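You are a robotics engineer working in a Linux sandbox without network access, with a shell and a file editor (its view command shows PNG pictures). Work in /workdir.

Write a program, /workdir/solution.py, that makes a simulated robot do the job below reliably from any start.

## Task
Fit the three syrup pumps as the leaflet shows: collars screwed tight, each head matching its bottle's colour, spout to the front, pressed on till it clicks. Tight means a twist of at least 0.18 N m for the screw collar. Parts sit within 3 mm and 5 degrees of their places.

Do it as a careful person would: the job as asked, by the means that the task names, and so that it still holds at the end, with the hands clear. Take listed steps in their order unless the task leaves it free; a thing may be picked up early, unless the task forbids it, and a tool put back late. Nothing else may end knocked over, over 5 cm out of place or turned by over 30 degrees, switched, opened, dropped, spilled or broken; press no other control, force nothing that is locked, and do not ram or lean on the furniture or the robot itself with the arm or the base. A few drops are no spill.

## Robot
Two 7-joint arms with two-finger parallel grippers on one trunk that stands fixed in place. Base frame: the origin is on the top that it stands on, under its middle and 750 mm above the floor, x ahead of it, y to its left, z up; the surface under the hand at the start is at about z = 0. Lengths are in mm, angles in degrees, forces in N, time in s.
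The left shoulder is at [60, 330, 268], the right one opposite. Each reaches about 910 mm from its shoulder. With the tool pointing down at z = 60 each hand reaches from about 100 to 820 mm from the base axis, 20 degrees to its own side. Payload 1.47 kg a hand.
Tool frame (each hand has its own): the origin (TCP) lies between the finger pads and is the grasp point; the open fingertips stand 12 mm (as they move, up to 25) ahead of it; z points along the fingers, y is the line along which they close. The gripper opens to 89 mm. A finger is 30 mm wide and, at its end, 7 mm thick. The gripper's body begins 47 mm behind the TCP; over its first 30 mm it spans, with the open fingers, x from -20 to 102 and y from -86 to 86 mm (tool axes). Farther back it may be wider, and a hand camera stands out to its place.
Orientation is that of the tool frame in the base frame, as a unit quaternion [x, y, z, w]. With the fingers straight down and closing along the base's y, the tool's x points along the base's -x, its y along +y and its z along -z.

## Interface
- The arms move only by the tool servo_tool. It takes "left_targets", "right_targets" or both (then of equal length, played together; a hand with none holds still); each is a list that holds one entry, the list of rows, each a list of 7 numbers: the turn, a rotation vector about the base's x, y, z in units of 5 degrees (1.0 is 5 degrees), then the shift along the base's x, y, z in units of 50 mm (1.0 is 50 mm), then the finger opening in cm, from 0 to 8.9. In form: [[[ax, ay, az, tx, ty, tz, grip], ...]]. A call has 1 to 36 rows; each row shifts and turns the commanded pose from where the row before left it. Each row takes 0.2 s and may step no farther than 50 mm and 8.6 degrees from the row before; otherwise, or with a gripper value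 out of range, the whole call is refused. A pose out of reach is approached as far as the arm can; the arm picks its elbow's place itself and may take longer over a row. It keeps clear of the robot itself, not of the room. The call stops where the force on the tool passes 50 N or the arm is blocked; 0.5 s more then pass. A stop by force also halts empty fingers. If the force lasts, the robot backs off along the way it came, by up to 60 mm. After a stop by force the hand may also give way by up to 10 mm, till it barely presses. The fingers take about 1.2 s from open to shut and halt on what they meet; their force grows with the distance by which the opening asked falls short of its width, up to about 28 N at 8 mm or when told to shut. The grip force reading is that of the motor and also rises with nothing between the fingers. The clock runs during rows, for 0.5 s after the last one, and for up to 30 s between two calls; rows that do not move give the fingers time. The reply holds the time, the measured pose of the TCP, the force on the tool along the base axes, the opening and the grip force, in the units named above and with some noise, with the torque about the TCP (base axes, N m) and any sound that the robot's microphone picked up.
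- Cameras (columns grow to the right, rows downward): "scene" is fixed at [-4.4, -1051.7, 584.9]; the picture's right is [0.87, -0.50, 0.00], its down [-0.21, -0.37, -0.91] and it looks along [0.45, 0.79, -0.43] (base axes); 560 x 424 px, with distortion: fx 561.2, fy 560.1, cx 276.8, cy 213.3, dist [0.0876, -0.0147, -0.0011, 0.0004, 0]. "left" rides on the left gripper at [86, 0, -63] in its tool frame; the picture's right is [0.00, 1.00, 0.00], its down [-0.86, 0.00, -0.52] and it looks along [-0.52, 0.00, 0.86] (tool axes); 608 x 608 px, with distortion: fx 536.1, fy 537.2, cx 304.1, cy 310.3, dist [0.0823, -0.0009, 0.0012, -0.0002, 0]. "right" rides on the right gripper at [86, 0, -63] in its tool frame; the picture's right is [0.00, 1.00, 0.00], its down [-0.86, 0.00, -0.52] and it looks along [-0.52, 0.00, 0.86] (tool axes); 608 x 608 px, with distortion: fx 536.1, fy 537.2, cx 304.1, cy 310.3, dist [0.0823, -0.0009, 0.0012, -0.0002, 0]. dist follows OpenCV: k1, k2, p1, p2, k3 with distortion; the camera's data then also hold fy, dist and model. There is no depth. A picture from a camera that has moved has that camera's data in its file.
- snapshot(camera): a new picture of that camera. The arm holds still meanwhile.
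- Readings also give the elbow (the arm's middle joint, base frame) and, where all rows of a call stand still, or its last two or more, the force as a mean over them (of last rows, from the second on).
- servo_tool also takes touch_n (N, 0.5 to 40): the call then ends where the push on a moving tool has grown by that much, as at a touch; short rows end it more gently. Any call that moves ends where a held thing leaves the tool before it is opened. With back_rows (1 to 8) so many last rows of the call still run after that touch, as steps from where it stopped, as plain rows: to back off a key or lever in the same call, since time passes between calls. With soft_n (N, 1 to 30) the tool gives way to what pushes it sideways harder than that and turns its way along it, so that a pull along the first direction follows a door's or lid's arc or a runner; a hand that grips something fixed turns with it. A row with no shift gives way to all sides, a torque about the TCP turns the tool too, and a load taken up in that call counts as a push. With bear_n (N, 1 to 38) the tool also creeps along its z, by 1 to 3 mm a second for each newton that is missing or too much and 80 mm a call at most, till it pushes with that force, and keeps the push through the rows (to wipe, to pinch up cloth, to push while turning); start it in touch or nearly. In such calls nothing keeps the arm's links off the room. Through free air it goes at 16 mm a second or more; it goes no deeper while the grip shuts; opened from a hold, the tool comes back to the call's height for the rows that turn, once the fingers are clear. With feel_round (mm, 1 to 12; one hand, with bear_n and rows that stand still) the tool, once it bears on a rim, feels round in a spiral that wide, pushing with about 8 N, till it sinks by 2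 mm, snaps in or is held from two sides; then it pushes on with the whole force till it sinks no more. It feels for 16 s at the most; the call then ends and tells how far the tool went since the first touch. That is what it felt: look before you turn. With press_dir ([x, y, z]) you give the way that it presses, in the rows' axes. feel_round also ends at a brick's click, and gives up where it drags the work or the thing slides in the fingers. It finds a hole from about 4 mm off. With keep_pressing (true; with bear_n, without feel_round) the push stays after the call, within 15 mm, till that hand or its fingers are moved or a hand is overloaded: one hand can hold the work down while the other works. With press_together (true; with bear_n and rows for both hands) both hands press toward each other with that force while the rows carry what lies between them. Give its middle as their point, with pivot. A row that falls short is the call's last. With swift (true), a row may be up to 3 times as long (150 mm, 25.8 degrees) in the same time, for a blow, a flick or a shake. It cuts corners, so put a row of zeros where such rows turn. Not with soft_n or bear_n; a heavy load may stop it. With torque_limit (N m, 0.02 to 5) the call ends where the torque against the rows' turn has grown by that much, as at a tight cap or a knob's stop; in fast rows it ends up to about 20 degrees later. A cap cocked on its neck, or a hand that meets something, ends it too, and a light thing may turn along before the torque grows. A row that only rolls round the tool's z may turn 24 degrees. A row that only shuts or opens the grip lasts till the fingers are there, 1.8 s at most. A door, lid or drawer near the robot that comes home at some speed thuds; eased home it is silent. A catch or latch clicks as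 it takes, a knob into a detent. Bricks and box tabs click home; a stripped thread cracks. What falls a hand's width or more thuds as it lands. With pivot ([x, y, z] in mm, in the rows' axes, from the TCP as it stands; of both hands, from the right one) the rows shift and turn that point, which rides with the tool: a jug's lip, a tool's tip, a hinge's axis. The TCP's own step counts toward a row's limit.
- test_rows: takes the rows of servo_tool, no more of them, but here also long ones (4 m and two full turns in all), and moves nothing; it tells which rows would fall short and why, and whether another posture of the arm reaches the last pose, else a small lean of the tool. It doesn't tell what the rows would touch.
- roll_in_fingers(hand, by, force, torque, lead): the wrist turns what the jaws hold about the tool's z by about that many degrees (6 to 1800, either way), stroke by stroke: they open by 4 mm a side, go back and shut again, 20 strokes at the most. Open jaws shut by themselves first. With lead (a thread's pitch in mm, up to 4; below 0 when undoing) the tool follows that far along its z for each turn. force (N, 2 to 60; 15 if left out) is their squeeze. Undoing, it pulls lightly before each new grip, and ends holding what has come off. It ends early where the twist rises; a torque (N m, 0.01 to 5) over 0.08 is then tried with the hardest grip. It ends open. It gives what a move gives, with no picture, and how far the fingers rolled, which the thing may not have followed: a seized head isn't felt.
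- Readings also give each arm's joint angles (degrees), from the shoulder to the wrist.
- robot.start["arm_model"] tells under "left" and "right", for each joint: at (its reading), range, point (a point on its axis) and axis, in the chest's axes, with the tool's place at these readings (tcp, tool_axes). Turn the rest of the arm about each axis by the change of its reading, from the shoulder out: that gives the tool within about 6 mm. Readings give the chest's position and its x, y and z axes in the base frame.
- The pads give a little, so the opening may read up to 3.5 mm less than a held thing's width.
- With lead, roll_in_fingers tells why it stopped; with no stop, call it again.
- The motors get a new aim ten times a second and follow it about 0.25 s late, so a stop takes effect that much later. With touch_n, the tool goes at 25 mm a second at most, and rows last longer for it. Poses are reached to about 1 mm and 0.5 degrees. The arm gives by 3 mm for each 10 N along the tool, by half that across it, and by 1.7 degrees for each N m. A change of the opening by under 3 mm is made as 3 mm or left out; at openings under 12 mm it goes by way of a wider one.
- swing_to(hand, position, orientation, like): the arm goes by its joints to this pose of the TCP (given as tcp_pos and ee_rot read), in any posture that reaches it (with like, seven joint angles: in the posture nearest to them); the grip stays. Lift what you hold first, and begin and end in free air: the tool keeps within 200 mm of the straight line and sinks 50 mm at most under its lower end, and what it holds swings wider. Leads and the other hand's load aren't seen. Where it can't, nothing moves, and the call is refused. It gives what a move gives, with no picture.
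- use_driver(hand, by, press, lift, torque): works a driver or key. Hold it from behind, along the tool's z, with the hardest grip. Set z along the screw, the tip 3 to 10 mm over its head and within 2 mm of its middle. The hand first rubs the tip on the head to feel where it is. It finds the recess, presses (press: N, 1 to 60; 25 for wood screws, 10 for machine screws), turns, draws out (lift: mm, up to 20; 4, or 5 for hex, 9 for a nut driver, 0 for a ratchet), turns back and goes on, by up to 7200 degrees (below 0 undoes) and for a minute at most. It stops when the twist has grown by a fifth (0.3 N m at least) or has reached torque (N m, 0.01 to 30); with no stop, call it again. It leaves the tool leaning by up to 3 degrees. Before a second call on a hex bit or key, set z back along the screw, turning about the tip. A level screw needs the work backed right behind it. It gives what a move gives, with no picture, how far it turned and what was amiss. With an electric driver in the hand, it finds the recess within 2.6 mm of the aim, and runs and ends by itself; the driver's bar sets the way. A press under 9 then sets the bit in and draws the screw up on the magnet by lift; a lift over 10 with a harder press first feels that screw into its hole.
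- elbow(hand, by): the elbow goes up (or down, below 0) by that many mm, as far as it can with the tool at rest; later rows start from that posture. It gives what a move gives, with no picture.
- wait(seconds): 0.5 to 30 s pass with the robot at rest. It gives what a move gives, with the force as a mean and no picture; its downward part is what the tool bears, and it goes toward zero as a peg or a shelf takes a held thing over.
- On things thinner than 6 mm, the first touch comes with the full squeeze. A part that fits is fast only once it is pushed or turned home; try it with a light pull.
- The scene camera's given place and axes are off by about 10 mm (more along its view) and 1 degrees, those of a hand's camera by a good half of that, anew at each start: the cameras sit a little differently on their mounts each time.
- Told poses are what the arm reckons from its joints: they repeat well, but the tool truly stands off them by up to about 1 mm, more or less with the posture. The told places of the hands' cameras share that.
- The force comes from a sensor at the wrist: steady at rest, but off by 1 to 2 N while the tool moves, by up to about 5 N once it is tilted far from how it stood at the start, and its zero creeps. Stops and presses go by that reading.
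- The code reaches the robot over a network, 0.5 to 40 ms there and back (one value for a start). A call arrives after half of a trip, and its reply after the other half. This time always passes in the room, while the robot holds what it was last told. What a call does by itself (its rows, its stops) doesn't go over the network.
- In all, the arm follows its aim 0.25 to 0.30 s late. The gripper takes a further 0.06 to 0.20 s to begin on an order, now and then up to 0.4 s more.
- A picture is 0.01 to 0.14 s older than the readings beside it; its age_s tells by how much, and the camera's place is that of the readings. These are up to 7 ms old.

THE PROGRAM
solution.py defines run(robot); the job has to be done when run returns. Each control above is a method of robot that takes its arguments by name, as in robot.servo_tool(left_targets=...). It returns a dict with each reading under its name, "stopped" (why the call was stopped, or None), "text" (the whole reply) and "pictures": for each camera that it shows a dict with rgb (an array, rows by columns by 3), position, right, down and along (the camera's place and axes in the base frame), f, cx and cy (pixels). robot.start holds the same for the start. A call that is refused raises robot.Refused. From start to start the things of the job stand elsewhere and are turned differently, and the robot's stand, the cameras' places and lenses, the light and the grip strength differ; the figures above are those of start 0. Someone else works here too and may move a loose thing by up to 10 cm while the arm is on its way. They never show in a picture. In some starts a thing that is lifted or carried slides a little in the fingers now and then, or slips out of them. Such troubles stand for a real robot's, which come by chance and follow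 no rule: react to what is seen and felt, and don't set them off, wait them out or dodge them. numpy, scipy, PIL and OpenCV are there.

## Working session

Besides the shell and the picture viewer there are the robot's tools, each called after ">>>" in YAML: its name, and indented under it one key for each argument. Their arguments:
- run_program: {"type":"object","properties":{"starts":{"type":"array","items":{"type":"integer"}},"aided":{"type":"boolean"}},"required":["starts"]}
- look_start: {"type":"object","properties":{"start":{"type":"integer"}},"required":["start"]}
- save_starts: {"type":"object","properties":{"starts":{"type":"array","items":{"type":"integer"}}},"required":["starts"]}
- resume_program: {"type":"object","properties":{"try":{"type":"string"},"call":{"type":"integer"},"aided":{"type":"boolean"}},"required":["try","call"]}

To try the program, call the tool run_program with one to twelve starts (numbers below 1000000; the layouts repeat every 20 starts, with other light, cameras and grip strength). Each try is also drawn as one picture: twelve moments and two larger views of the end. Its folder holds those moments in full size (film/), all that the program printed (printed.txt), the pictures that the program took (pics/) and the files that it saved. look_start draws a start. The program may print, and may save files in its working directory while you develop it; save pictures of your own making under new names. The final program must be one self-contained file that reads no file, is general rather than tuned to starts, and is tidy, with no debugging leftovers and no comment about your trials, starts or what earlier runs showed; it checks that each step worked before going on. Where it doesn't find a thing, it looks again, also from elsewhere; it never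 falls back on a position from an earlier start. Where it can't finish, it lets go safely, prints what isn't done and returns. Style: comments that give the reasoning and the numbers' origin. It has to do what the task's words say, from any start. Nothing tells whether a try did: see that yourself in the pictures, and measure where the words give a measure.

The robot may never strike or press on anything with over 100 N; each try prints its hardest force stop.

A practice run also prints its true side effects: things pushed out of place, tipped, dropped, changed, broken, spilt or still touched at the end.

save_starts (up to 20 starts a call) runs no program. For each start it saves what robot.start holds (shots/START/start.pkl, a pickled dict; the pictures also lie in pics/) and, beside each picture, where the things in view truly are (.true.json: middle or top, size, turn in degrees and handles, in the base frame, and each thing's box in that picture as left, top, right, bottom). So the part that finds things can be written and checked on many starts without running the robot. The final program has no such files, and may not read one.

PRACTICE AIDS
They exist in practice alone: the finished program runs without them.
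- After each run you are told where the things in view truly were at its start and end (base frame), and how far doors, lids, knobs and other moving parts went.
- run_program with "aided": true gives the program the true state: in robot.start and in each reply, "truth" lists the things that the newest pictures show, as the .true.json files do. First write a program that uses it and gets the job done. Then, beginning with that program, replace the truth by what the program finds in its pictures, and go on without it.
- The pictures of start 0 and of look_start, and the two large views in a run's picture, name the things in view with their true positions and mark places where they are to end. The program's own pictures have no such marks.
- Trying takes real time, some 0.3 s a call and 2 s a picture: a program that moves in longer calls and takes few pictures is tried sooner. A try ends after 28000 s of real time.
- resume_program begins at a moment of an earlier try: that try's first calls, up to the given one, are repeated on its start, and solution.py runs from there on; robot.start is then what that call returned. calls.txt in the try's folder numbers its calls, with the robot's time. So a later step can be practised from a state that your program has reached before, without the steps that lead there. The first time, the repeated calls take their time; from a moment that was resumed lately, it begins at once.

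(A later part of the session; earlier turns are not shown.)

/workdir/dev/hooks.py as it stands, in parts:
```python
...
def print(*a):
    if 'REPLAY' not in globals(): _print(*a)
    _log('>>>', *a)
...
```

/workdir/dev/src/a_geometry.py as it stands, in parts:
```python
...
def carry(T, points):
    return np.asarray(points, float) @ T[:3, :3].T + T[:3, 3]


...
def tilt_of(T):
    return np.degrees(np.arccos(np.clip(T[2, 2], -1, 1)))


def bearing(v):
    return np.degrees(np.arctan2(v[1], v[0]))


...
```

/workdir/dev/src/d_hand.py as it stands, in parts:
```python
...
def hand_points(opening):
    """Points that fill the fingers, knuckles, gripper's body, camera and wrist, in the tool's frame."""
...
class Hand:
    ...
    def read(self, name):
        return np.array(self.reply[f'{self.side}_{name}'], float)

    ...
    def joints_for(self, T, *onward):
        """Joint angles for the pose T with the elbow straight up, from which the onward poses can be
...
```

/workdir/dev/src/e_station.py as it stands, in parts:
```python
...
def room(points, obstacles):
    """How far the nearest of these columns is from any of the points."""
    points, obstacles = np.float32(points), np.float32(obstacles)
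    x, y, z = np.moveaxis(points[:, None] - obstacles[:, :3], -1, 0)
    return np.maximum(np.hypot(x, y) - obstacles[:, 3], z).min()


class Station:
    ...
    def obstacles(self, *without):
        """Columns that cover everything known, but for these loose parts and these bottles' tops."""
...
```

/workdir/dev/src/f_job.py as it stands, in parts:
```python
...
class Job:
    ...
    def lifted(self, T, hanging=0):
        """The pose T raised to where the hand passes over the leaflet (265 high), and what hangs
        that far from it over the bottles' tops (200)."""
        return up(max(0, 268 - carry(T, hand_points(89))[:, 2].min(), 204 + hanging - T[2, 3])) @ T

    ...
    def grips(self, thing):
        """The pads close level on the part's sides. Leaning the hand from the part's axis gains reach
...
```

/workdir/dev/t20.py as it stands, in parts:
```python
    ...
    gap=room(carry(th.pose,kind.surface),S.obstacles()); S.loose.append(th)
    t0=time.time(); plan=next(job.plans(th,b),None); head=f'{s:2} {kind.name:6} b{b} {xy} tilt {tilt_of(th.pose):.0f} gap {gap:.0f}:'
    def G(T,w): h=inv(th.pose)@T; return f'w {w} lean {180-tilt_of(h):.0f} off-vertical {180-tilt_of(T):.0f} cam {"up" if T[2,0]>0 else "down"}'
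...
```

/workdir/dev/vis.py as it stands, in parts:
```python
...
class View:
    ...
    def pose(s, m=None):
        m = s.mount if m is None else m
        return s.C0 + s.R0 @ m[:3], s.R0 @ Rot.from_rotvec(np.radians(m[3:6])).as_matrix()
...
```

```bash
cd /workdir/dev; python3 - <<'E'
s=open('t20.py').read()
a=s.index("    t0=time.time(); plan=")
s=s[:a].replace("rng=np","WANT=eval(sys.argv[2])\nrng=np")+'''    if (s,xy,round(tilt_of(th.pose)/10)) not in WANT: continue
    print(s,kind.name,b,xy,'axis',round(bearing(th.pose[:3,2])),'x',round(bearing(th.pose[:3,0])),'rack',S.rack[:3,3],round(bearing(S.rack[:3,0])))
    def spy(options,kind,*without):
        obs=np.array(S.obstacles(*without))
        for cost,T,part,w in options:
            pts=np.vstack([carry(e,hand_points(w+PLAY)) for e in (T,T@up(-BACK))]); g=[room(pts,o[None]) for o in obs]; o=obs[np.argmin(g)]
            back=T@up(-BACK)
            print(f'   w {w} lean {180-tilt_of(inv(part)@T):.0f} offv {180-tilt_of(T):.0f} toward {bearing(T[:3,2]):.0f} cam {bearing(T[:3,0]):.0f} gap {min(g):.0f} by {o.round()}',[job.hand.joints_for(*way) is not None for way in ((job.lifted(T,60),T),(job.lifted(back),back,T))])
        return iter(())
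    job.workable=spy; job.grips(th)
'''
open('t21.py','w').write(s)
E
python3 t21.py 0 "[(5,(256,-237),8)]"; python3 t21.py 1 "[(3,(262,-25),8),(17,(248,-200),9)]" | cut -c1-150
```

```text
5 head 1 (256, -237) axis -164 x -76 rack [365. -95. 143.] -88
   w 22 lean 60 offv 20 toward 16 cam -164 gap -12 by [  60. -330.  420.   70.] [False, False]
   w 22 lean 70 offv 10 toward 16 cam -164 gap 16 by [ 346. -214.  121.   17.] [False, False]
   w 22 lean 80 offv 0 toward -164 cam -164 gap -2 by [ 346. -214.  121.   17.] [False, False]
   w 22 lean 90 offv 10 toward -164 cam -164 gap -15 by [ 346. -214.  121.   17.] [False, False]
   w 22 lean 60 offv 20 toward 16 cam 16 gap -12 by [  60. -330.  420.   70.] [False, False]
   w 22 lean 70 offv 10 toward 16 cam 16 gap -15 by [ 369. -213.  121.   17.] [False, False]
   w 22 lean 80 offv 0 toward -164 cam 16 gap -16 by [ 368. -190.  150.   20.] [True, True]
   w 22 lean 90 offv 10 toward -164 cam 16 gap -17 by [ 368. -190.  130.   20.] [True, True]
   w 26.0 lean 90 offv 22 toward 131 cam 102 gap -16 by [ 346. -214.  121.   17.] [True, True]
   w 26.0 lean 90 offv 10 toward -164 cam 106 gap -16 by [ 346. -214.  121.   17.] [True, True]
   w 26.0 lean 90 offv 22 toward -100 cam 109 gap -16 by [ 345. -180.  121.   17.] [True, True]
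   w 26.0 lean 90 offv 22 toward 131 cam -78 gap -16 by [ 346. -214.  121.   17.] [True, True]
   w 26.0 lean 90 offv 10 toward -164 cam -74 gap -16 by [ 346. -214.  121.   17.] [True, True]
   w 26.0 lean 90 offv 22 toward -100 cam -71 gap -16 by [ 345. -180.  121.   17.] [True, True]
3 head 2 (262, -25) axis 112 x -160 rack [376. -50. 143.] -91
   w 22 lean 60 offv 20 toward -68 cam 112 gap -15 by [354.   1. 121.  17.] [True, True]
   w 22 lean 70 offv 10 toward -68 cam 112 gap -15 by [354.   1. 121.  17.] [True, True]
   w 22 lean 80 offv 0 toward 112 cam 112 gap -16 by [353. -33. 121.  17.] [True, True]
   w 22 lean 90 offv 10 toward 112 cam 112 gap -16 by [353. -33. 121.  17.] [True, True]
   w 22 lean 60 offv 20 toward -68 cam -68 gap -15 by [354.   1. 121.  17.] [True, True]
   w 22 lean 70 offv 10 toward -68 cam -68 gap -15 by [354.   1. 121.  17.] [True, True]
   w 22 lean 80 offv 0 toward 112 cam -68 gap -16 by [353. -33. 121.  17.] [True, True]
   w 22 lean 90 offv 10 toward 112 cam -68 gap -16 by [353. -33. 121.  17.] [True, True]
   w 26.0 lean 90 offv 22 toward 48 cam 19 gap -7 by [353. -33. 121.  17.] [True, True]
   w 26.0 lean 90 offv 10 toward 112 cam 22 gap -16 by [377.  17. 121.  17.] [True, True]
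   w 26.0 lean 90 offv 22 toward 177 cam 26 gap -19 by [376. -50. 137.  20.] [True, True]
   w 26.0 lean 90 offv 22 toward 48 cam -161 gap 18 by [334. -49. 198.   3.] [False, False]
   w 26.0 lean 90 offv 10 toward 112 cam -158 gap -10 by [353. -50. 121.  17.] [False, False]
   w 26.0 lean 90 offv 22 toward 177 cam -154 gap -19 by [376. -50. 137.  20.] [False, False]
17 collar 0 (248, -200) axis 175 x -5 rack [429. -64. 143.] 159
   w 39 lean 50 offv 40 toward -5 cam 175 gap 12 by [  60. -330.  420.   70.] [False, False]
   w 39 lean 60 offv 30 toward -5 cam 175 gap 27 by [  60. -330.  420.   70.] [False, False]
   w 39 lean 70 offv 20 toward -5 cam 175 gap 27 by [  60. -330.  420.   70.] [False, False]
   w 39 lean 80 offv 10 toward -5 cam 175 gap 44 by [  60. -330.  420.   70.] [False, False]
   w 39 lean 90 offv 0 toward -5 cam 175 gap 51 by [ 218. -321.   25.   14.] [False, False]
   w 39 lean 100 offv 10 toward 175 cam 175 gap 49 by [ 308. -338.   34.   14.] [True, True]
   w 39 lean 110 offv 20 toward 175 cam 175 gap 43 by [ 308. -338.   34.   14.] [True, True]
   w 39 lean 120 offv 30 toward 175 cam 175 gap 38 by [ 308. -338.   34.   14.] [False, False]
   w 39 lean 130 offv 40 toward 175 cam 175 gap 34 by [ 308. -338.   34.   14.] [False, False]
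   w 39 lean 140 offv 50 toward 175 cam 175 gap 18 by [ 610. -227.  212.   40.] [False, False]
   w 39 lean 40 offv 50 toward -5 cam -5 gap 1 by [  60. -330.  420.   70.] [False, False]
   w 39 lean 50 offv 40 toward -5 cam -5 gap 12 by [  60. -330.  420.   70.] [False, False]
   w 39 lean 60 offv 30 toward -5 cam -5 gap 27 by [  60. -330.  420.   70.] [False, False]
   w 39 lean 70 offv 20 toward -5 cam -5 gap 27 by [  60. -330.  420.   70.] [False, False]
   w 39 lean 80 offv 10 toward -5 cam -5 gap 44 by [  60. -330.  420.   70.] [False, False]
   w 39 lean 90 offv 0 toward 130 cam -5 gap 51 by [ 218. -321.   25.   14.] [False, False]
   w 39 lean 100 offv 10 toward 175 cam -5 gap 49 by [ 308. -338.   34.   14.] [True, True]
   w 39 lean 110 offv 20 toward 175 cam -5 gap 43 by [ 308. -338.   34.   14.] [True, True]
   w 39 lean 120 offv 30 toward 175 cam -5 gap 38 by [ 308. -338.   34.   14.] [True, True]
   w 39 lean 130 offv 40 toward 175 cam -5 gap 34 by [ 308. -338.   34.   14.] [True, True]
   w 20.0 lean 90 offv 60 toward 85 cam 85 gap -3 by [ 218. -321.   34.   14.] [False, False]
   w 20.0 lean 90 offv 40 toward 85 cam 85 gap 23 by [  60. -330.  420.   70.] [False, False]
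   w 20.0 lean 90 offv 20 toward 85 cam 85 gap 45 by [  60. -330.  420.   70.] [False, False]
   w 20.0 lean 90 offv 0 toward 148 cam 85 gap 43 by [311. -43. 121.  17.] [False, False]
   w 20.0 lean 90 offv 20 toward -95 cam 85 gap 9 by [311. -43. 121.  17.] [True, True]
   w 20.0 lean 90 offv 40 toward -95 cam 85 gap 0 by [300. -48.  39.  17.] [True, True]
   w 20.0 lean 90 offv 40 toward 85 cam -95 gap -9 by [ 218. -321.   25.   14.] [False, False]
   w 20.0 lean 90 offv 20 toward 85 cam -95 gap 24 by [ 218. -321.   34.   14.] [False, False]
   w 20.0 lean 90 offv 0 toward 118 cam -95 gap 64 by [ 308. -338.   34.   14.] [False, False]
   w 20.0 lean 90 offv 20 toward -95 cam -95 gap 40 by [311. -43. 121.  17.] [True, True]
   w 20.0 lean 90 offv 40 toward -95 cam -95 gap 1 by [311. -43. 121.  17.] [False, False]
   w 20.0 lean 90 offv 60 toward -95 cam -95 gap -13 by [311. -43. 121.  17.] [False, False]
```

```bash
cd /workdir/dev; ls; wc -l src/*; cat make.sh; ls /workdir/runs | tail -30; df -h /workdir | tail -1
```

```text
base.py
dd.py
ed.py
hooks.py
lay.py
leaf.png
m.png
m004.npy
m2.png
make.sh
mont.py
rights.png
rp.py
rv.py
scenes0.png
scenes1.png
src
src_v1
src_v2
src_v3
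t1.py
t10.py
t11.py
t12.py
t13.py
t14.py
t15.py
t16.py
t17.py
t18.py
t19.py
t2.py
t20.py
t21.py
t3.py
t4.py
t5.py
t6.py
t7.py
t8.py
t9.py
tv.py
vis.py
x_drop.py
   74 src/a_geometry.py
   84 src/b_shapes.py
  211 src/c_view.py
  167 src/d_hand.py
  334 src/e_station.py
  474 src/f_job.py
 1344 total
#!/bin/bash
# make.sh [extra.py]: practice build; make.sh final: the clean program
cd /workdir/dev
if [ "$1" = final ]; then cat src/[a-y]_*.py > ../solution.py; else cat src/[a-y]_*.py hooks.py $1 > ../solution.py; fi
python3 -m py_compile ../solution.py && rm -rf ../__pycache__ && wc -l ../solution.py
011_start8
012_start8
013_start1
013_start12
013_start16
013_start9
014_start1
014_start11
014_start16
014_start2
014_start4
014_start9
015_start11
016_start20
016_start23
016_start25
016_start26
016_start27
016_start30
016_start33
016_start34
016_start35
016_start37
016_start38
016_start39
017_start15
017_start16
017_start19
017_start4
018_start15
/dev/vda        252G  2.1G   80G   3% /
```

```bash
cd /workdir/dev; cat src/a_*.py src/b_*.py
```

```text
"""Fit three syrup pumps in the leaflet's order: pumps in, collars tight, heads clicked on.

Lengths are in mm, angles in degrees, forces in N. A pose is a 4 x 4 matrix, in the base
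frame unless its name says otherwise. Things are found in the hand cameras' pictures by
fitting the edges of their known shapes, and every step is checked by feel and by sight.
"""
import functools
import itertools
from dataclasses import dataclass

import cv2
import numpy as np
from numpy.linalg import inv, norm
from scipy.ndimage import gaussian_filter, map_coordinates, maximum_filter
from scipy.optimize import least_squares
from scipy.spatial.transform import Rotation


class Trouble(Exception):
    """A step did not work; the text says what was seen or felt."""


# ---------------------------------------------------------------- geometry

def unit(v):
    return v / np.maximum(norm(v, axis=-1, keepdims=True), 1e-9)


def wrap(angle):
    return (angle + 180) % 360 - 180


def pose(at=(0, 0, 0), turn=(0, 0, 0)):
    """The pose with this position and this rotation vector."""
    T = np.eye(4)
    T[:3, :3] = cv2.Rodrigues(np.radians(np.array(turn, float)))[0]
    T[:3, 3] = at
    return T


def up(height):
    return pose((0, 0, height))


def spin(angle):
    return pose(turn=(0, 0, angle))


def carry(T, points):
    return np.asarray(points, float) @ T[:3, :3].T + T[:3, 3]


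def turn_of(T):
    return Rotation.from_matrix(T[:3, :3]).as_rotvec(degrees=True)


def tilt_of(T):
    return np.degrees(np.arccos(np.clip(T[2, 2], -1, 1)))


def bearing(v):
    return np.degrees(np.arctan2(v[1], v[0]))


def circle(count):
    a = np.arange(count) * 2 * np.pi / count
    return np.c_[np.cos(a), np.sin(a), np.zeros(count)]


def downward(yaw, lean=0):
    """The tool pointing down; its camera faces the bearing `yaw` and its fingers lean that way."""
    return spin(yaw) @ pose(turn=(0, 180 - lean, 0))


# ---------------------------------------------------------------- the things' shapes

class Lathe:
    """A round body about the z axis of `frame`.

    `outline` gives (radius, height) from the bottom up. `rims` are the circles that show as edges
    even where they aren't on the silhouette: those that bound a flat top or underside.
    """

    def __init__(self, outline, rims=(), bore=0, frame=np.eye(4)):
        self.outline, self.rims, self.bore, self.frame = np.array(outline, float), rims, bore, frame

    def hides(self, points):
        x, y, z = np.moveaxis(carry(inv(self.frame), points), -1, 0)
        radius = np.interp(z, self.outline[:, 1], self.outline[:, 0], left=0, right=0)
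        return (np.hypot(x, y) < radius - 0.2) & (np.hypot(x, y) >= self.bore)

    def surface(self):
        """Points all over the body."""
        low, high = self.outline[[0, -1], 1]
        heights = np.r_[self.outline[:, 1], np.arange(low, high, 2)]
        radii = np.r_[self.outline[:, 0], np.interp(np.arange(low, high, 2), *self.outline.T[::-1])]
        return carry(self.frame, np.vstack([r * circle(24) + (0, 0, h) for r, h in zip(radii, heights)]))

    def edges(self, eye):
        """Points about 1.5 mm apart on the rims and the silhouette, each with its edge's direction."""
        eye = carry(inv(self.frame), eye)
        points, ways = [], []

        def add_circle(radius, height, where=lambda ring: slice(None)):
            ring = circle(int(4 * radius) + 8)
            ring = ring[where(ring)]
            points.append(ring * radius + (0, 0, height))
            ways.append(np.cross((0, 0, 1), ring))

        for radius, height in self.rims:
            if (eye[2] < height) == (height == self.outline[0, 1]):
                add_circle(radius, height)
        # A corner of the outline is on the silhouette where just one of its two faces is in sight.
        faces = np.vstack([(1, 0), np.diff(self.outline, axis=0), (-1, 0)])
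        for (r, h), below, above in zip(self.outline, faces, faces[1:]):
            add_circle(r, h, lambda ring: np.not_equal(*(dh * (ring @ eye - r) > dr * (eye[2] - h)
                                                         for dr, dh in (below, above))))
        for (r0, h0), (r1, h1) in zip(self.outline, self.outline[1:]):
            if h1 - h0 < 3:
                continue
            # The line of sight grazes a cone this far round from the eye's side.
            graze = (r0 + (r1 - r0) * (eye[2] - h0) / (h1 - h0)) / max(norm(eye[:2]), 1e-6)
            for side in (-1, 1) if abs(graze) < 1 else ():
                a = np.arctan2(eye[1], eye[0]) + side * np.arccos(graze)
                low, high = (np.array([r * np.cos(a), r * np.sin(a), h]) for r, h in ((r0, h0), (r1, h1)))
                line = np.linspace(low, high, int((h1 - h0) / 1.5) + 2)[1:-1]
                points.append(line)
                ways.append(np.tile(unit(high - low), (len(line), 1)))
        return carry(self.frame, np.vstack(points)), np.vstack(ways) @ self.frame[:3, :3].T


def placed(shape, T):
    """A shape is a list of lathes; this is the same shape, moved."""
    return [Lathe(body.outline, body.rims, body.bore, T @ body.frame) for body in shape]


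def edges_from(eye, shape, cover=()):
    """The shape's edge points in sight of the eye, and their directions. `cover` is a further shape that
    may hide them."""
    points, ways = (np.vstack(a) for a in zip(*(body.edges(eye) for body in shape)))
    sight = points[:, None] + unit(eye - points)[:, None] * np.arange(0.7, 70, 1.2)[:, None]
    seen = ~np.any([body.hides(sight).any(-1) for body in [*shape, *cover]], axis=0)
    return points[seen], ways[seen]


# The dimensions were measured in close pictures. The origins are the centres of the neck's rim, of
# the underside of the pump's flange, and of the collar's and the head's top; the spout runs along x.
NECK = [Lathe([(18.1, -17.8), (18.1, -15.8), (15.2, -15.8), (15.2, 0)], [(15.2, 0), (12.1, -1.3)], bore=13.3)]
PUMP_TOP = [Lathe([(15, 0), (15, 2.5), (8, 2.5), (8, 16.3), (6.5, 18), (5, 18), (5, 41), (4, 42)],
                  [(15, 2.5), (4, 42)])]
PUMP_BODY = [Lathe([(4, -62), (4, -40), (11.4, -28), (11.4, 0)])]
DIP_TUBE = [Lathe([(4, -118), (4, -62)])]
COLLAR_BODY = [Lathe([(19.5, -20), (19.5, -0.9), (18.6, 0)], [(18.6, 0), (8.55, 0), (19.5, -20), (16.5, -20)])]
HEAD_BODY = [Lathe([(11, -26), (11, -14), (14, -8), (14, -1.5), (13.2, 0)], [(13.2, 0), (11, -26), (5.3, -26)])]
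SPOUT = [Lathe([(3.9, 12), (3.2, 42)], frame=pose((0, 0, -4.5), (0, 90, 0)))]
SPOUT_TIP = [Lathe([(3, 0), (2.9, 9)], frame=pose((44, 0, -5), (0, 145, 0)))]
```

```bash
cd /workdir/dev; cat src/c_*.py src/d_*.py
```

```text
# ---------------------------------------------------------------- seeing

def edge_field(rgb):
    """Each pixel's edge as a complex number: near 1 in size on an edge, at twice its normal's angle.

    Doubling the angle drops the edge's polarity. Dividing by the strongest gradient nearby, and by
    the picture's own grain, makes faint and strong edges count alike in any light.
    """
    smooth = cv2.GaussianBlur(rgb, (0, 0), 0.8)
    gradient = cv2.Scharr(smooth, -1, 1, 0, scale=1 / 32) + 1j * cv2.Scharr(smooth, -1, 0, 1, scale=1 / 32)
    power = (abs(gradient) ** 2).sum(-1)
    grain = np.percentile(power[power > 0], 35) if power.any() else 1
    return (gradient ** 2).sum(-1) / (cv2.dilate(power, np.ones((3, 3))) + 10 * grain + 1)


def sample(image, pixels):
    return map_coordinates(image, [pixels[..., 1], pixels[..., 0]], order=1)


def level_grid(height, step):
    (x0, x1), (y0, y1) = WORK_AREA
    return np.stack(np.meshgrid(np.arange(x0, x1, step), np.arange(y0, y1, step), [height]), -1)[:, :, 0].astype(float)


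def peaks_of(score, least):
    """The indices of a map's local maxima, the highest first."""
    peaks = np.argwhere((score == maximum_filter(score, 15)) & (score > least))
    return sorted(map(tuple, peaks), key=lambda peak: -score[peak])


def told_pose(picture):
    T = pose(picture['position'])
    T[:3, :3] = np.transpose([picture['right'], picture['down'], picture['along']])
    return pose(T[:3, 3], turn_of(T))


class View:
    """One picture of a hand's camera."""

    def __init__(self, picture, hand):
        self.rgb = picture['rgb'].astype(np.float32)
        self.field = edge_field(self.rgb)
        self.soft_field = gaussian_filter(self.field, 1.2)
        # The picture's axes have more digits than the tool's reading; the place is the reading's,
        # so that what is seen is in the same terms as what is commanded.
        self.tool = pose(hand.tool[:3, 3], turn_of(told_pose(picture) @ inv(hand.told_mount)))
        self.focal = np.array([picture['f'], picture['fy']])
        self.middle = np.array([picture['cx'], picture['cy']])
        self.lens = picture['dist']
        self.hand, self.opening = hand, hand.opening
        self.clear = np.pad(np.ones(np.subtract(self.field.shape, 8), np.uint8), 4)

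    @property
    def camera(self):
        return self.tool @ self.hand.mount

    def project(self, points):
        x, y, z = np.moveaxis(carry(inv(self.camera), points), -1, 0)
        x, y = (np.clip(a / np.maximum(z, 1e-3), -2, 2) for a in (x, y))
        k1, k2, p1, p2, k3 = self.lens
        rr = x * x + y * y
        k = 1 + rr * (k1 + rr * (k2 + rr * k3))
        bent = (x * k + 2 * p1 * x * y + p2 * (rr + 2 * x * x), y * k + 2 * p2 * x * y + p1 * (rr + 2 * y * y))
        return np.stack(bent, -1) * self.focal + self.middle

    def blot_out(self, shape, T):
        """From now on, ignore what this shape covers in the picture."""
        for body in shape:
            pixels = self.project(carry(T, body.surface())).round().astype(np.int32)
            cv2.fillConvexPoly(self.clear, cv2.convexHull(pixels), 0)

    def shows(self, points):
        """Which points lie in the picture's clear part and not behind a finger."""
        inside = sample(self.clear, self.project(points)) > 0
        eye = carry(inv(self.tool), self.camera[:3, 3])
        sight = carry(inv(self.tool), points) - eye + 1e-9
        for low, high in finger_boxes(self.opening):
            a, b = (low - eye) / sight, (high - eye) / sight
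            inside &= np.minimum(a, b).max(-1) > np.minimum(np.maximum(a, b).min(-1), 1)
        return inside

    def colour(self, points):
        """The median red, green and blue at these points."""
        pixels = self.project(points)
        return np.array([np.median(sample(self.rgb[..., c], pixels)) for c in range(3)])

    def edges(self, shape, T, cover=()):
        """The edge points that this view shows of `shape` at T (in its own frame), with their
        normals in the picture."""
        points, ways = edges_from(carry(inv(T), self.camera[:3, 3]), shape, cover)
        seen = self.shows(carry(T, points))
        points, ways = points[seen], ways[seen]
        along = unit(self.project(carry(T, points + 0.1 * ways)) - self.project(carry(T, points)))
        return points, along[:, ::-1] * (1, -1)

    def match(self, shape, T, cover=()):
        """How well the picture's edges agree with those of the shape at T, without any fitting."""
        points, normals = self.edges(shape, T, cover)
        return (sample(self.soft_field, self.project(carry(T, points))) @ (normals @ (1, -1j)) ** 2).real / (len(points) + 10)

    def nearest_edges(self, pixels, normals, reach):
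        """How far along each normal an edge that runs the same way lies, and how clear it is (0 to 1)."""
        steps = np.arange(-reach - 0.5, reach + 0.6, 0.5)
        field = sample(self.field, pixels[:, None] + steps[:, None] * normals[:, None])
        match = (field * ((normals @ (1, -1j)) ** 2)[:, None]).real
        before, at, after = match[:, :-2], match[:, 1:-1], match[:, 2:]
        peaks = np.where((at >= before) & (at > after), at, 0).clip(0)
        best = np.arange(len(pixels)), (peaks * np.exp(-(steps[1:-1] / reach) ** 2)).argmax(-1)
        between = (after - before)[best] / np.maximum((2 * at - before - after)[best], 1e-6) / 4
        return steps[1:-1][best[1]] + between.clip(-0.25, 0.25), peaks[best]

    def laid_flat(self, grid):
        """The picture's edges as seen from straight above, if all that it shows lay on this level grid."""
        return edge_field(cv2.remap(self.rgb, self.project(grid).astype(np.float32), None, cv2.INTER_LINEAR))

    def rings(self, height, radii):
        """Where level, concentric circles lie at this height: centres, the clearest first."""
        grid = level_grid(height, 1)
        field = self.laid_flat(grid)
        offset = np.add.outer(1j * np.arange(-22, 23), np.arange(-22, 23))
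        band = sum(np.exp(-((abs(offset) - r) / 0.8) ** 2) for r in radii)
        kernel = band * np.exp(2j * np.angle(offset)) / band.sum()
        score = cv2.filter2D(field.real, -1, kernel.real) + cv2.filter2D(field.imag, -1, kernel.imag)
        return [grid[peak] for peak in peaks_of(score, 0.15)[:12]]


class Relief:
    """The edges of several views, laid flat on levels 4 mm apart and averaged. The views agree on an edge
    only on its true level, so a shape can be sought all over the table as if seen from straight above."""

    def __init__(self, views):
        grids = [level_grid(height, 2) for height in range(0, 52, 4)]
        self.grid, total, count = grids[0], 0, 1
        for view in views:
            shown = view.shows(grids[4])
            total = total + np.complex64([view.laid_flat(grid) * shown for grid in grids])
            count = count + shown
        total = gaussian_filter(total / np.sqrt(count, dtype=np.float32), (0.4, 0.5, 0.5))
        self.levels = np.pad(total, ((0, 0), (70, 70), (70, 70)))

    def seek(self, shape, T, turns):
        """Likely poses of a shape that lies as at T, but anywhere and turned by any of these angles."""
        points, ways = (a[::2] for a in edges_from(np.array([0, 0, 1e4]), placed(shape, T)))
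        quarters = (points[:, :2] > np.median(points[:, :2], axis=0)) @ (1, 2)
        rows, cols = self.grid.shape[:2]
        best, turned = np.zeros((2, rows, cols), np.float32)
        for turn in turns:
            cells = np.rint(carry(spin(turn), points) / (2, 2, 4) + (70, 70, 0)).astype(int)
            weights = np.complex64(-(carry(spin(turn), ways) @ (1, -1j, 0)) ** 2)
            scores = np.zeros((4, rows, cols), np.float32)
            for (x, y, z), weight, quarter in zip(cells, weights, quarters):
                scores[quarter] += (self.levels[z, y:y + rows, x:x + cols] * weight).real
            # All quarters of the shape must agree; the board's long edges suit only one side of it.
            score = scores.clip(0).prod(0) ** 0.25 * 4 / abs(weights).sum()
            turned[score > best] = turn
            best = np.maximum(best, score)
        return [(best[peak], pose(self.grid[peak]) @ spin(turned[peak]) @ T) for peak in peaks_of(best, 0.05)[:5]]


def refine(shape, T, views, leeway, cover=(), step=np.zeros(6)):
    """Fit the shape's edges to the pictures' edges, starting from the pose T.

    `leeway` tells how far T may be off: three shifts and three turns in its own frame, 0 for not at all.
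    Returns the pose, and the share of the shape's edges that the pictures bear out.
    """
    leeway = np.array(leeway, float)

    def moved(step):
        return T @ pose(*(step * leeway).reshape(2, 3))

    for reach in (4, 3, 2, 1.5, 1.5):
        now = moved(step)
        slopes, gaps, clarity = [], [], []
        for view in views:
            points, normals = view.edges(shape, now, cover)
            pixels = view.project(carry(now, points))
            gap, clear = view.nearest_edges(pixels, normals, reach)
            slopes.append(np.array([((view.project(carry(moved(step + d), points)) - pixels) * normals).sum(-1)
                                    for d in np.eye(6) / 100]).T * 100)
            gaps.append(gap)
            clarity.append(clear)
        slopes, gaps, clarity = np.vstack(slopes), np.concatenate(gaps), np.concatenate(clarity)
        if len(gaps) < 20:
            return T, 0.0
        change = np.zeros(6)
        for _ in range(4):
            # Neighbouring points err alike, so each counts as if it were good to only 2 pixels.
            weight = clarity / (1 + (3 * (gaps - slopes @ change) / reach) ** 2) / 2 ** 2
            change = np.linalg.solve(slopes.T * weight @ slopes + np.eye(6), slopes.T * weight @ gaps - step)
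        step = step + change
    return moved(step), float(np.mean((clarity > 0.2) & (abs(gaps - slopes @ change) < 1.1)))


def locate(shape, T, views, leeway, cover=()):
    """Like refine, for a pose that may be many pixels off: first narrow down random poses round T."""
    random, leeway = np.random.default_rng(0), np.array(leeway, float)
    edges = [view.edges(shape, T, cover) for view in views]
    steps = np.zeros((1, 6))
    for spread, blur in ((1, 4), (0.35, 2.5), (0.15, 1.5), (0.06, 1)):
        steps = random.choice(steps, 1200) + random.normal(0, spread, (1200, 6))
        turns = Rotation.from_rotvec(steps[:, 3:] * leeway[3:], degrees=True).as_matrix()
        score = np.zeros(len(steps))
        for view, (points, normals) in zip(views, edges):
            moved = points[::2] @ turns.transpose(0, 2, 1) + (steps * leeway)[:, None, :3]
            field = sample(gaussian_filter(view.field, blur), view.project(carry(T, moved)))
            score += (field @ (normals[::2] @ (1, -1j)) ** 2).real
        steps = steps[np.argsort(-score)[:15]]
    fits = [refine(shape, T, views, leeway, cover, step) for step in (np.zeros(6), steps[0])]
    return max(fits, key=lambda fit: fit[1])


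# ---------------------------------------------------------------- the hands

PLAY = 18       # how much wider than a part the fingers open round it
TOUCH = 5       # N; the force reading wanders by up to 2 N while the tool moves


def fingertip(opening):
    """How far the fingertips stand ahead of the TCP: they swing on 55 mm links, 12 mm ahead when open."""
    return np.sqrt(55 ** 2 - (opening / 2 - 9) ** 2) - 30


def finger_boxes(opening):
    """Both fingers as (low, high) corners in the tool's frame: a thin end, a thick part and the links."""
    tip, inner = fingertip(opening), opening / 2
    return [np.sort([(-15, side * inner, -47), (15, side * (inner + thick), end)], axis=0)
            for side in (-1, 1) for thick, end in ((7, tip), (14, tip - 10), (30, tip - 42))]


@functools.cache
def hand_points(opening):
    """Points that fill the fingers, knuckles, gripper's body, camera and wrist, in the tool's frame."""
    fine = finger_boxes(opening) + [((-20, -86, -80), (20, 86, -42)), ((-38, -55, -100), (38, 55, -60)),
                                    ((-56, -30, -120), (70, 30, -78)), ((68, -25, -100), (106, 25, -52))]
    boxes = [(box, 12) for box in fine] + [(((-50, -50, -300), (50, 50, -120)), 30)]
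    return np.vstack([list(itertools.product(*(np.linspace(a, b, int((b - a) / step) + 2) for a, b in zip(*box))))
                      for box, step in boxes])


class Hand:
    """One arm with its gripper and camera."""

    def __init__(self, robot, side):
        self.robot, self.side, self.reply = robot, side, robot.start
        self.model = robot.start['arm_model'][side]
        self.chest = np.array(robot.start['chest position'])
        self.shoulder = self.chest + self.model['point'][0]
        self.told_mount = inv(self.tool) @ told_pose(robot.start['pictures'][side])
        self.mount = self.told_mount        # the camera's pose in the tool's frame
        self.calibrated = False
        self.aim = self.tool        # rows add to the commanded pose, which a load pulls off the measured one
        self.grip = min(self.opening, 89)
        self.heard = ''

    def read(self, name):
        return np.array(self.reply[f'{self.side}_{name}'], float)

    @property
    def tool(self):
        return pose(self.read('tcp_pos'), Rotation.from_quat(self.read('ee_rot')).as_rotvec(degrees=True))

    @property
    def opening(self):
        return float(self.read('gripper_width'))

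    @property
    def force(self):
        return self.read('mean force' if f'{self.side}_mean force' in self.reply else 'contact_force')

    def act(self, control, aim, **arguments):
        """Call a control that moves the hand to `aim`. Returns why it was stopped, if it was; the
        commanded pose is then wherever the tool got to."""
        try:
            self.reply = control(**arguments)
        except self.robot.Refused as refusal:
            raise Trouble(f'the {self.side} arm refused a move: {refusal}')
        stopped = self.reply['stopped'] or ''
        self.heard += str(self.reply.get('heard') or '')
        self.aim = self.tool if stopped or aim is None else aim
        if 'left the tool' in stopped:
            raise Trouble('the part slipped out of the fingers')
        return stopped

    def rows_to(self, T, rest=0):
        shift, turn = T[:3, 3] - self.aim[:3, 3], turn_of(T @ inv(self.aim))
        count = int(max(norm(shift) / 30, norm(turn) / 8)) + 1
        row = [*map(float, turn / 5 / count), *map(float, shift / 50 / count), self.grip / 10]
        return {f'{self.side}_targets': [[row] * count + [[0] * 6 + [self.grip / 10]] * rest]}

    def move(self, T, rest=0, **options):
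        """Go straight to T, then stand for `rest` rows."""
        return self.act(self.robot.servo_tool, T, **self.rows_to(T, rest), **options)

    def go(self, T, careful=False):
        """Go straight to T through what should be free air; a careful move ends at a light touch."""
        if 'fall short' in self.robot.test_rows(**self.rows_to(T))['text']:
            raise Trouble(f'the {self.side} arm cannot reach {T[:3, 3].round()}')
        stopped = self.move(T, rest=2, **({'touch_n': TOUCH} if careful else {}))
        if stopped or norm(self.tool[:3, 3] - T[:3, 3]) > 4:
            self.aim = self.tool
            raise Trouble(f'the {self.side} hand was held up at {self.tool[:3, 3].round()}')

    def settle(self, T):
        """Trim the last half millimetre to T. The joints stick a little, so full steps would hunt."""
        for _ in range(3):
            error = T[:3, 3] - self.tool[:3, 3]
            if not 0.3 < norm(error[:2]) < 3:
                break
            self.move(pose(0.6 * error) @ self.aim, rest=2)

        self.grip = opening
        self.move(self.aim)

    def snapshot(self):
        return View(self.robot.snapshot(camera=self.side)['pictures'][self.side], self)

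    def forward(self, joints):
        """The tool's pose at these joint angles, with a point on each joint's axis and that axis."""
        T, points, axes = pose(self.chest), [], []
        for angle, zero, point, axis in zip(joints, *(self.model[k] for k in ('at', 'point', 'axis'))):
            points.append(carry(T, point))
            axes.append(T[:3, :3] @ axis)
            T = T @ pose(point, np.multiply(axis, angle - zero)) @ pose(np.negative(point))
        tool = pose(self.model['tcp'])
        tool[:3, :3] = np.transpose(self.model['tool_axes'])
        return T @ tool, np.array(points), np.array(axes)

    def joints_near(self, joints, T):
        """The joint angles for the pose T that follow on from these, well inside all limits, or None.
        The third joint stays as it is, and the last only turns the tool about its own z."""
        joints, line = np.array(joints, float), ((0, 0, 0), (0, 0, -200))
        for _ in range(25):
            now, points, axes = self.forward(joints)
            error = (carry(T, line) - carry(now, line)).ravel()
            if norm(error) < 0.5:
                joints[6] += bearing((inv(now) @ T)[:3, 0])
                low, high = np.transpose(self.model['range'])
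                margin = np.array([8, 5, 8, 6, 8, 8, 12])
                return joints if (joints > low + margin).all() and (joints < high - margin).all() else None
            slopes = np.radians(np.hstack([np.cross(axes, at - points) for at in carry(now, line)])).T
            slopes[:, 2] = 0
            step = np.linalg.solve(slopes.T @ slopes + 1e-3 * np.eye(7), slopes.T @ error)
            joints += step / max(1, abs(step).max() / 25)
        return None

    def joints_for(self, T, *onward):
        """Joint angles for the pose T with the elbow straight up, from which the onward poses can be
        reached one after the other; or None."""
        outward = bearing(carry(T, (0, 0, -250)) - self.shoulder)
        for twist in (0, 70, -70):
            first = joints = self.joints_near((outward, -20, 0, 100, twist, 70, 0), T)
            for goal in onward:
                joints = None if joints is None else self.joints_near(joints, goal)
            if joints is not None and abs(first[4]) < 110:
                return first
        return None

    def swing(self, T):
        """Go by the joints to T. Both ends must be high above everything."""
        joints = self.joints_for(T)
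        if joints is None:
            raise Trouble(f'the {self.side} arm has no posture for {T[:3, 3].round()}')
        stopped = self.act(self.robot.swing_to, T, hand=self.side, position=T[:3, 3].tolist(), like=joints.tolist(),
                           orientation=Rotation.from_matrix(T[:3, :3]).as_quat().tolist())
        if stopped:
            raise Trouble(f'the {self.side} arm was stopped in a swing: {stopped}')
        self.move(T, rest=1)

    def roll(self, by):
        """Run a collar along its thread, which rises 3 mm a turn; on the way down, only till the
        twist begins to rise. Returns why it stopped, if it did."""
        limits = {'torque': 0.08, 'lead': 3} if by > 0 else {'torque': 0.5, 'lead': -3}
        stopped = self.act(self.robot.roll_in_fingers, None, hand=self.side, by=by, force=20, **limits)
        self.grip = self.opening
        return stopped
```

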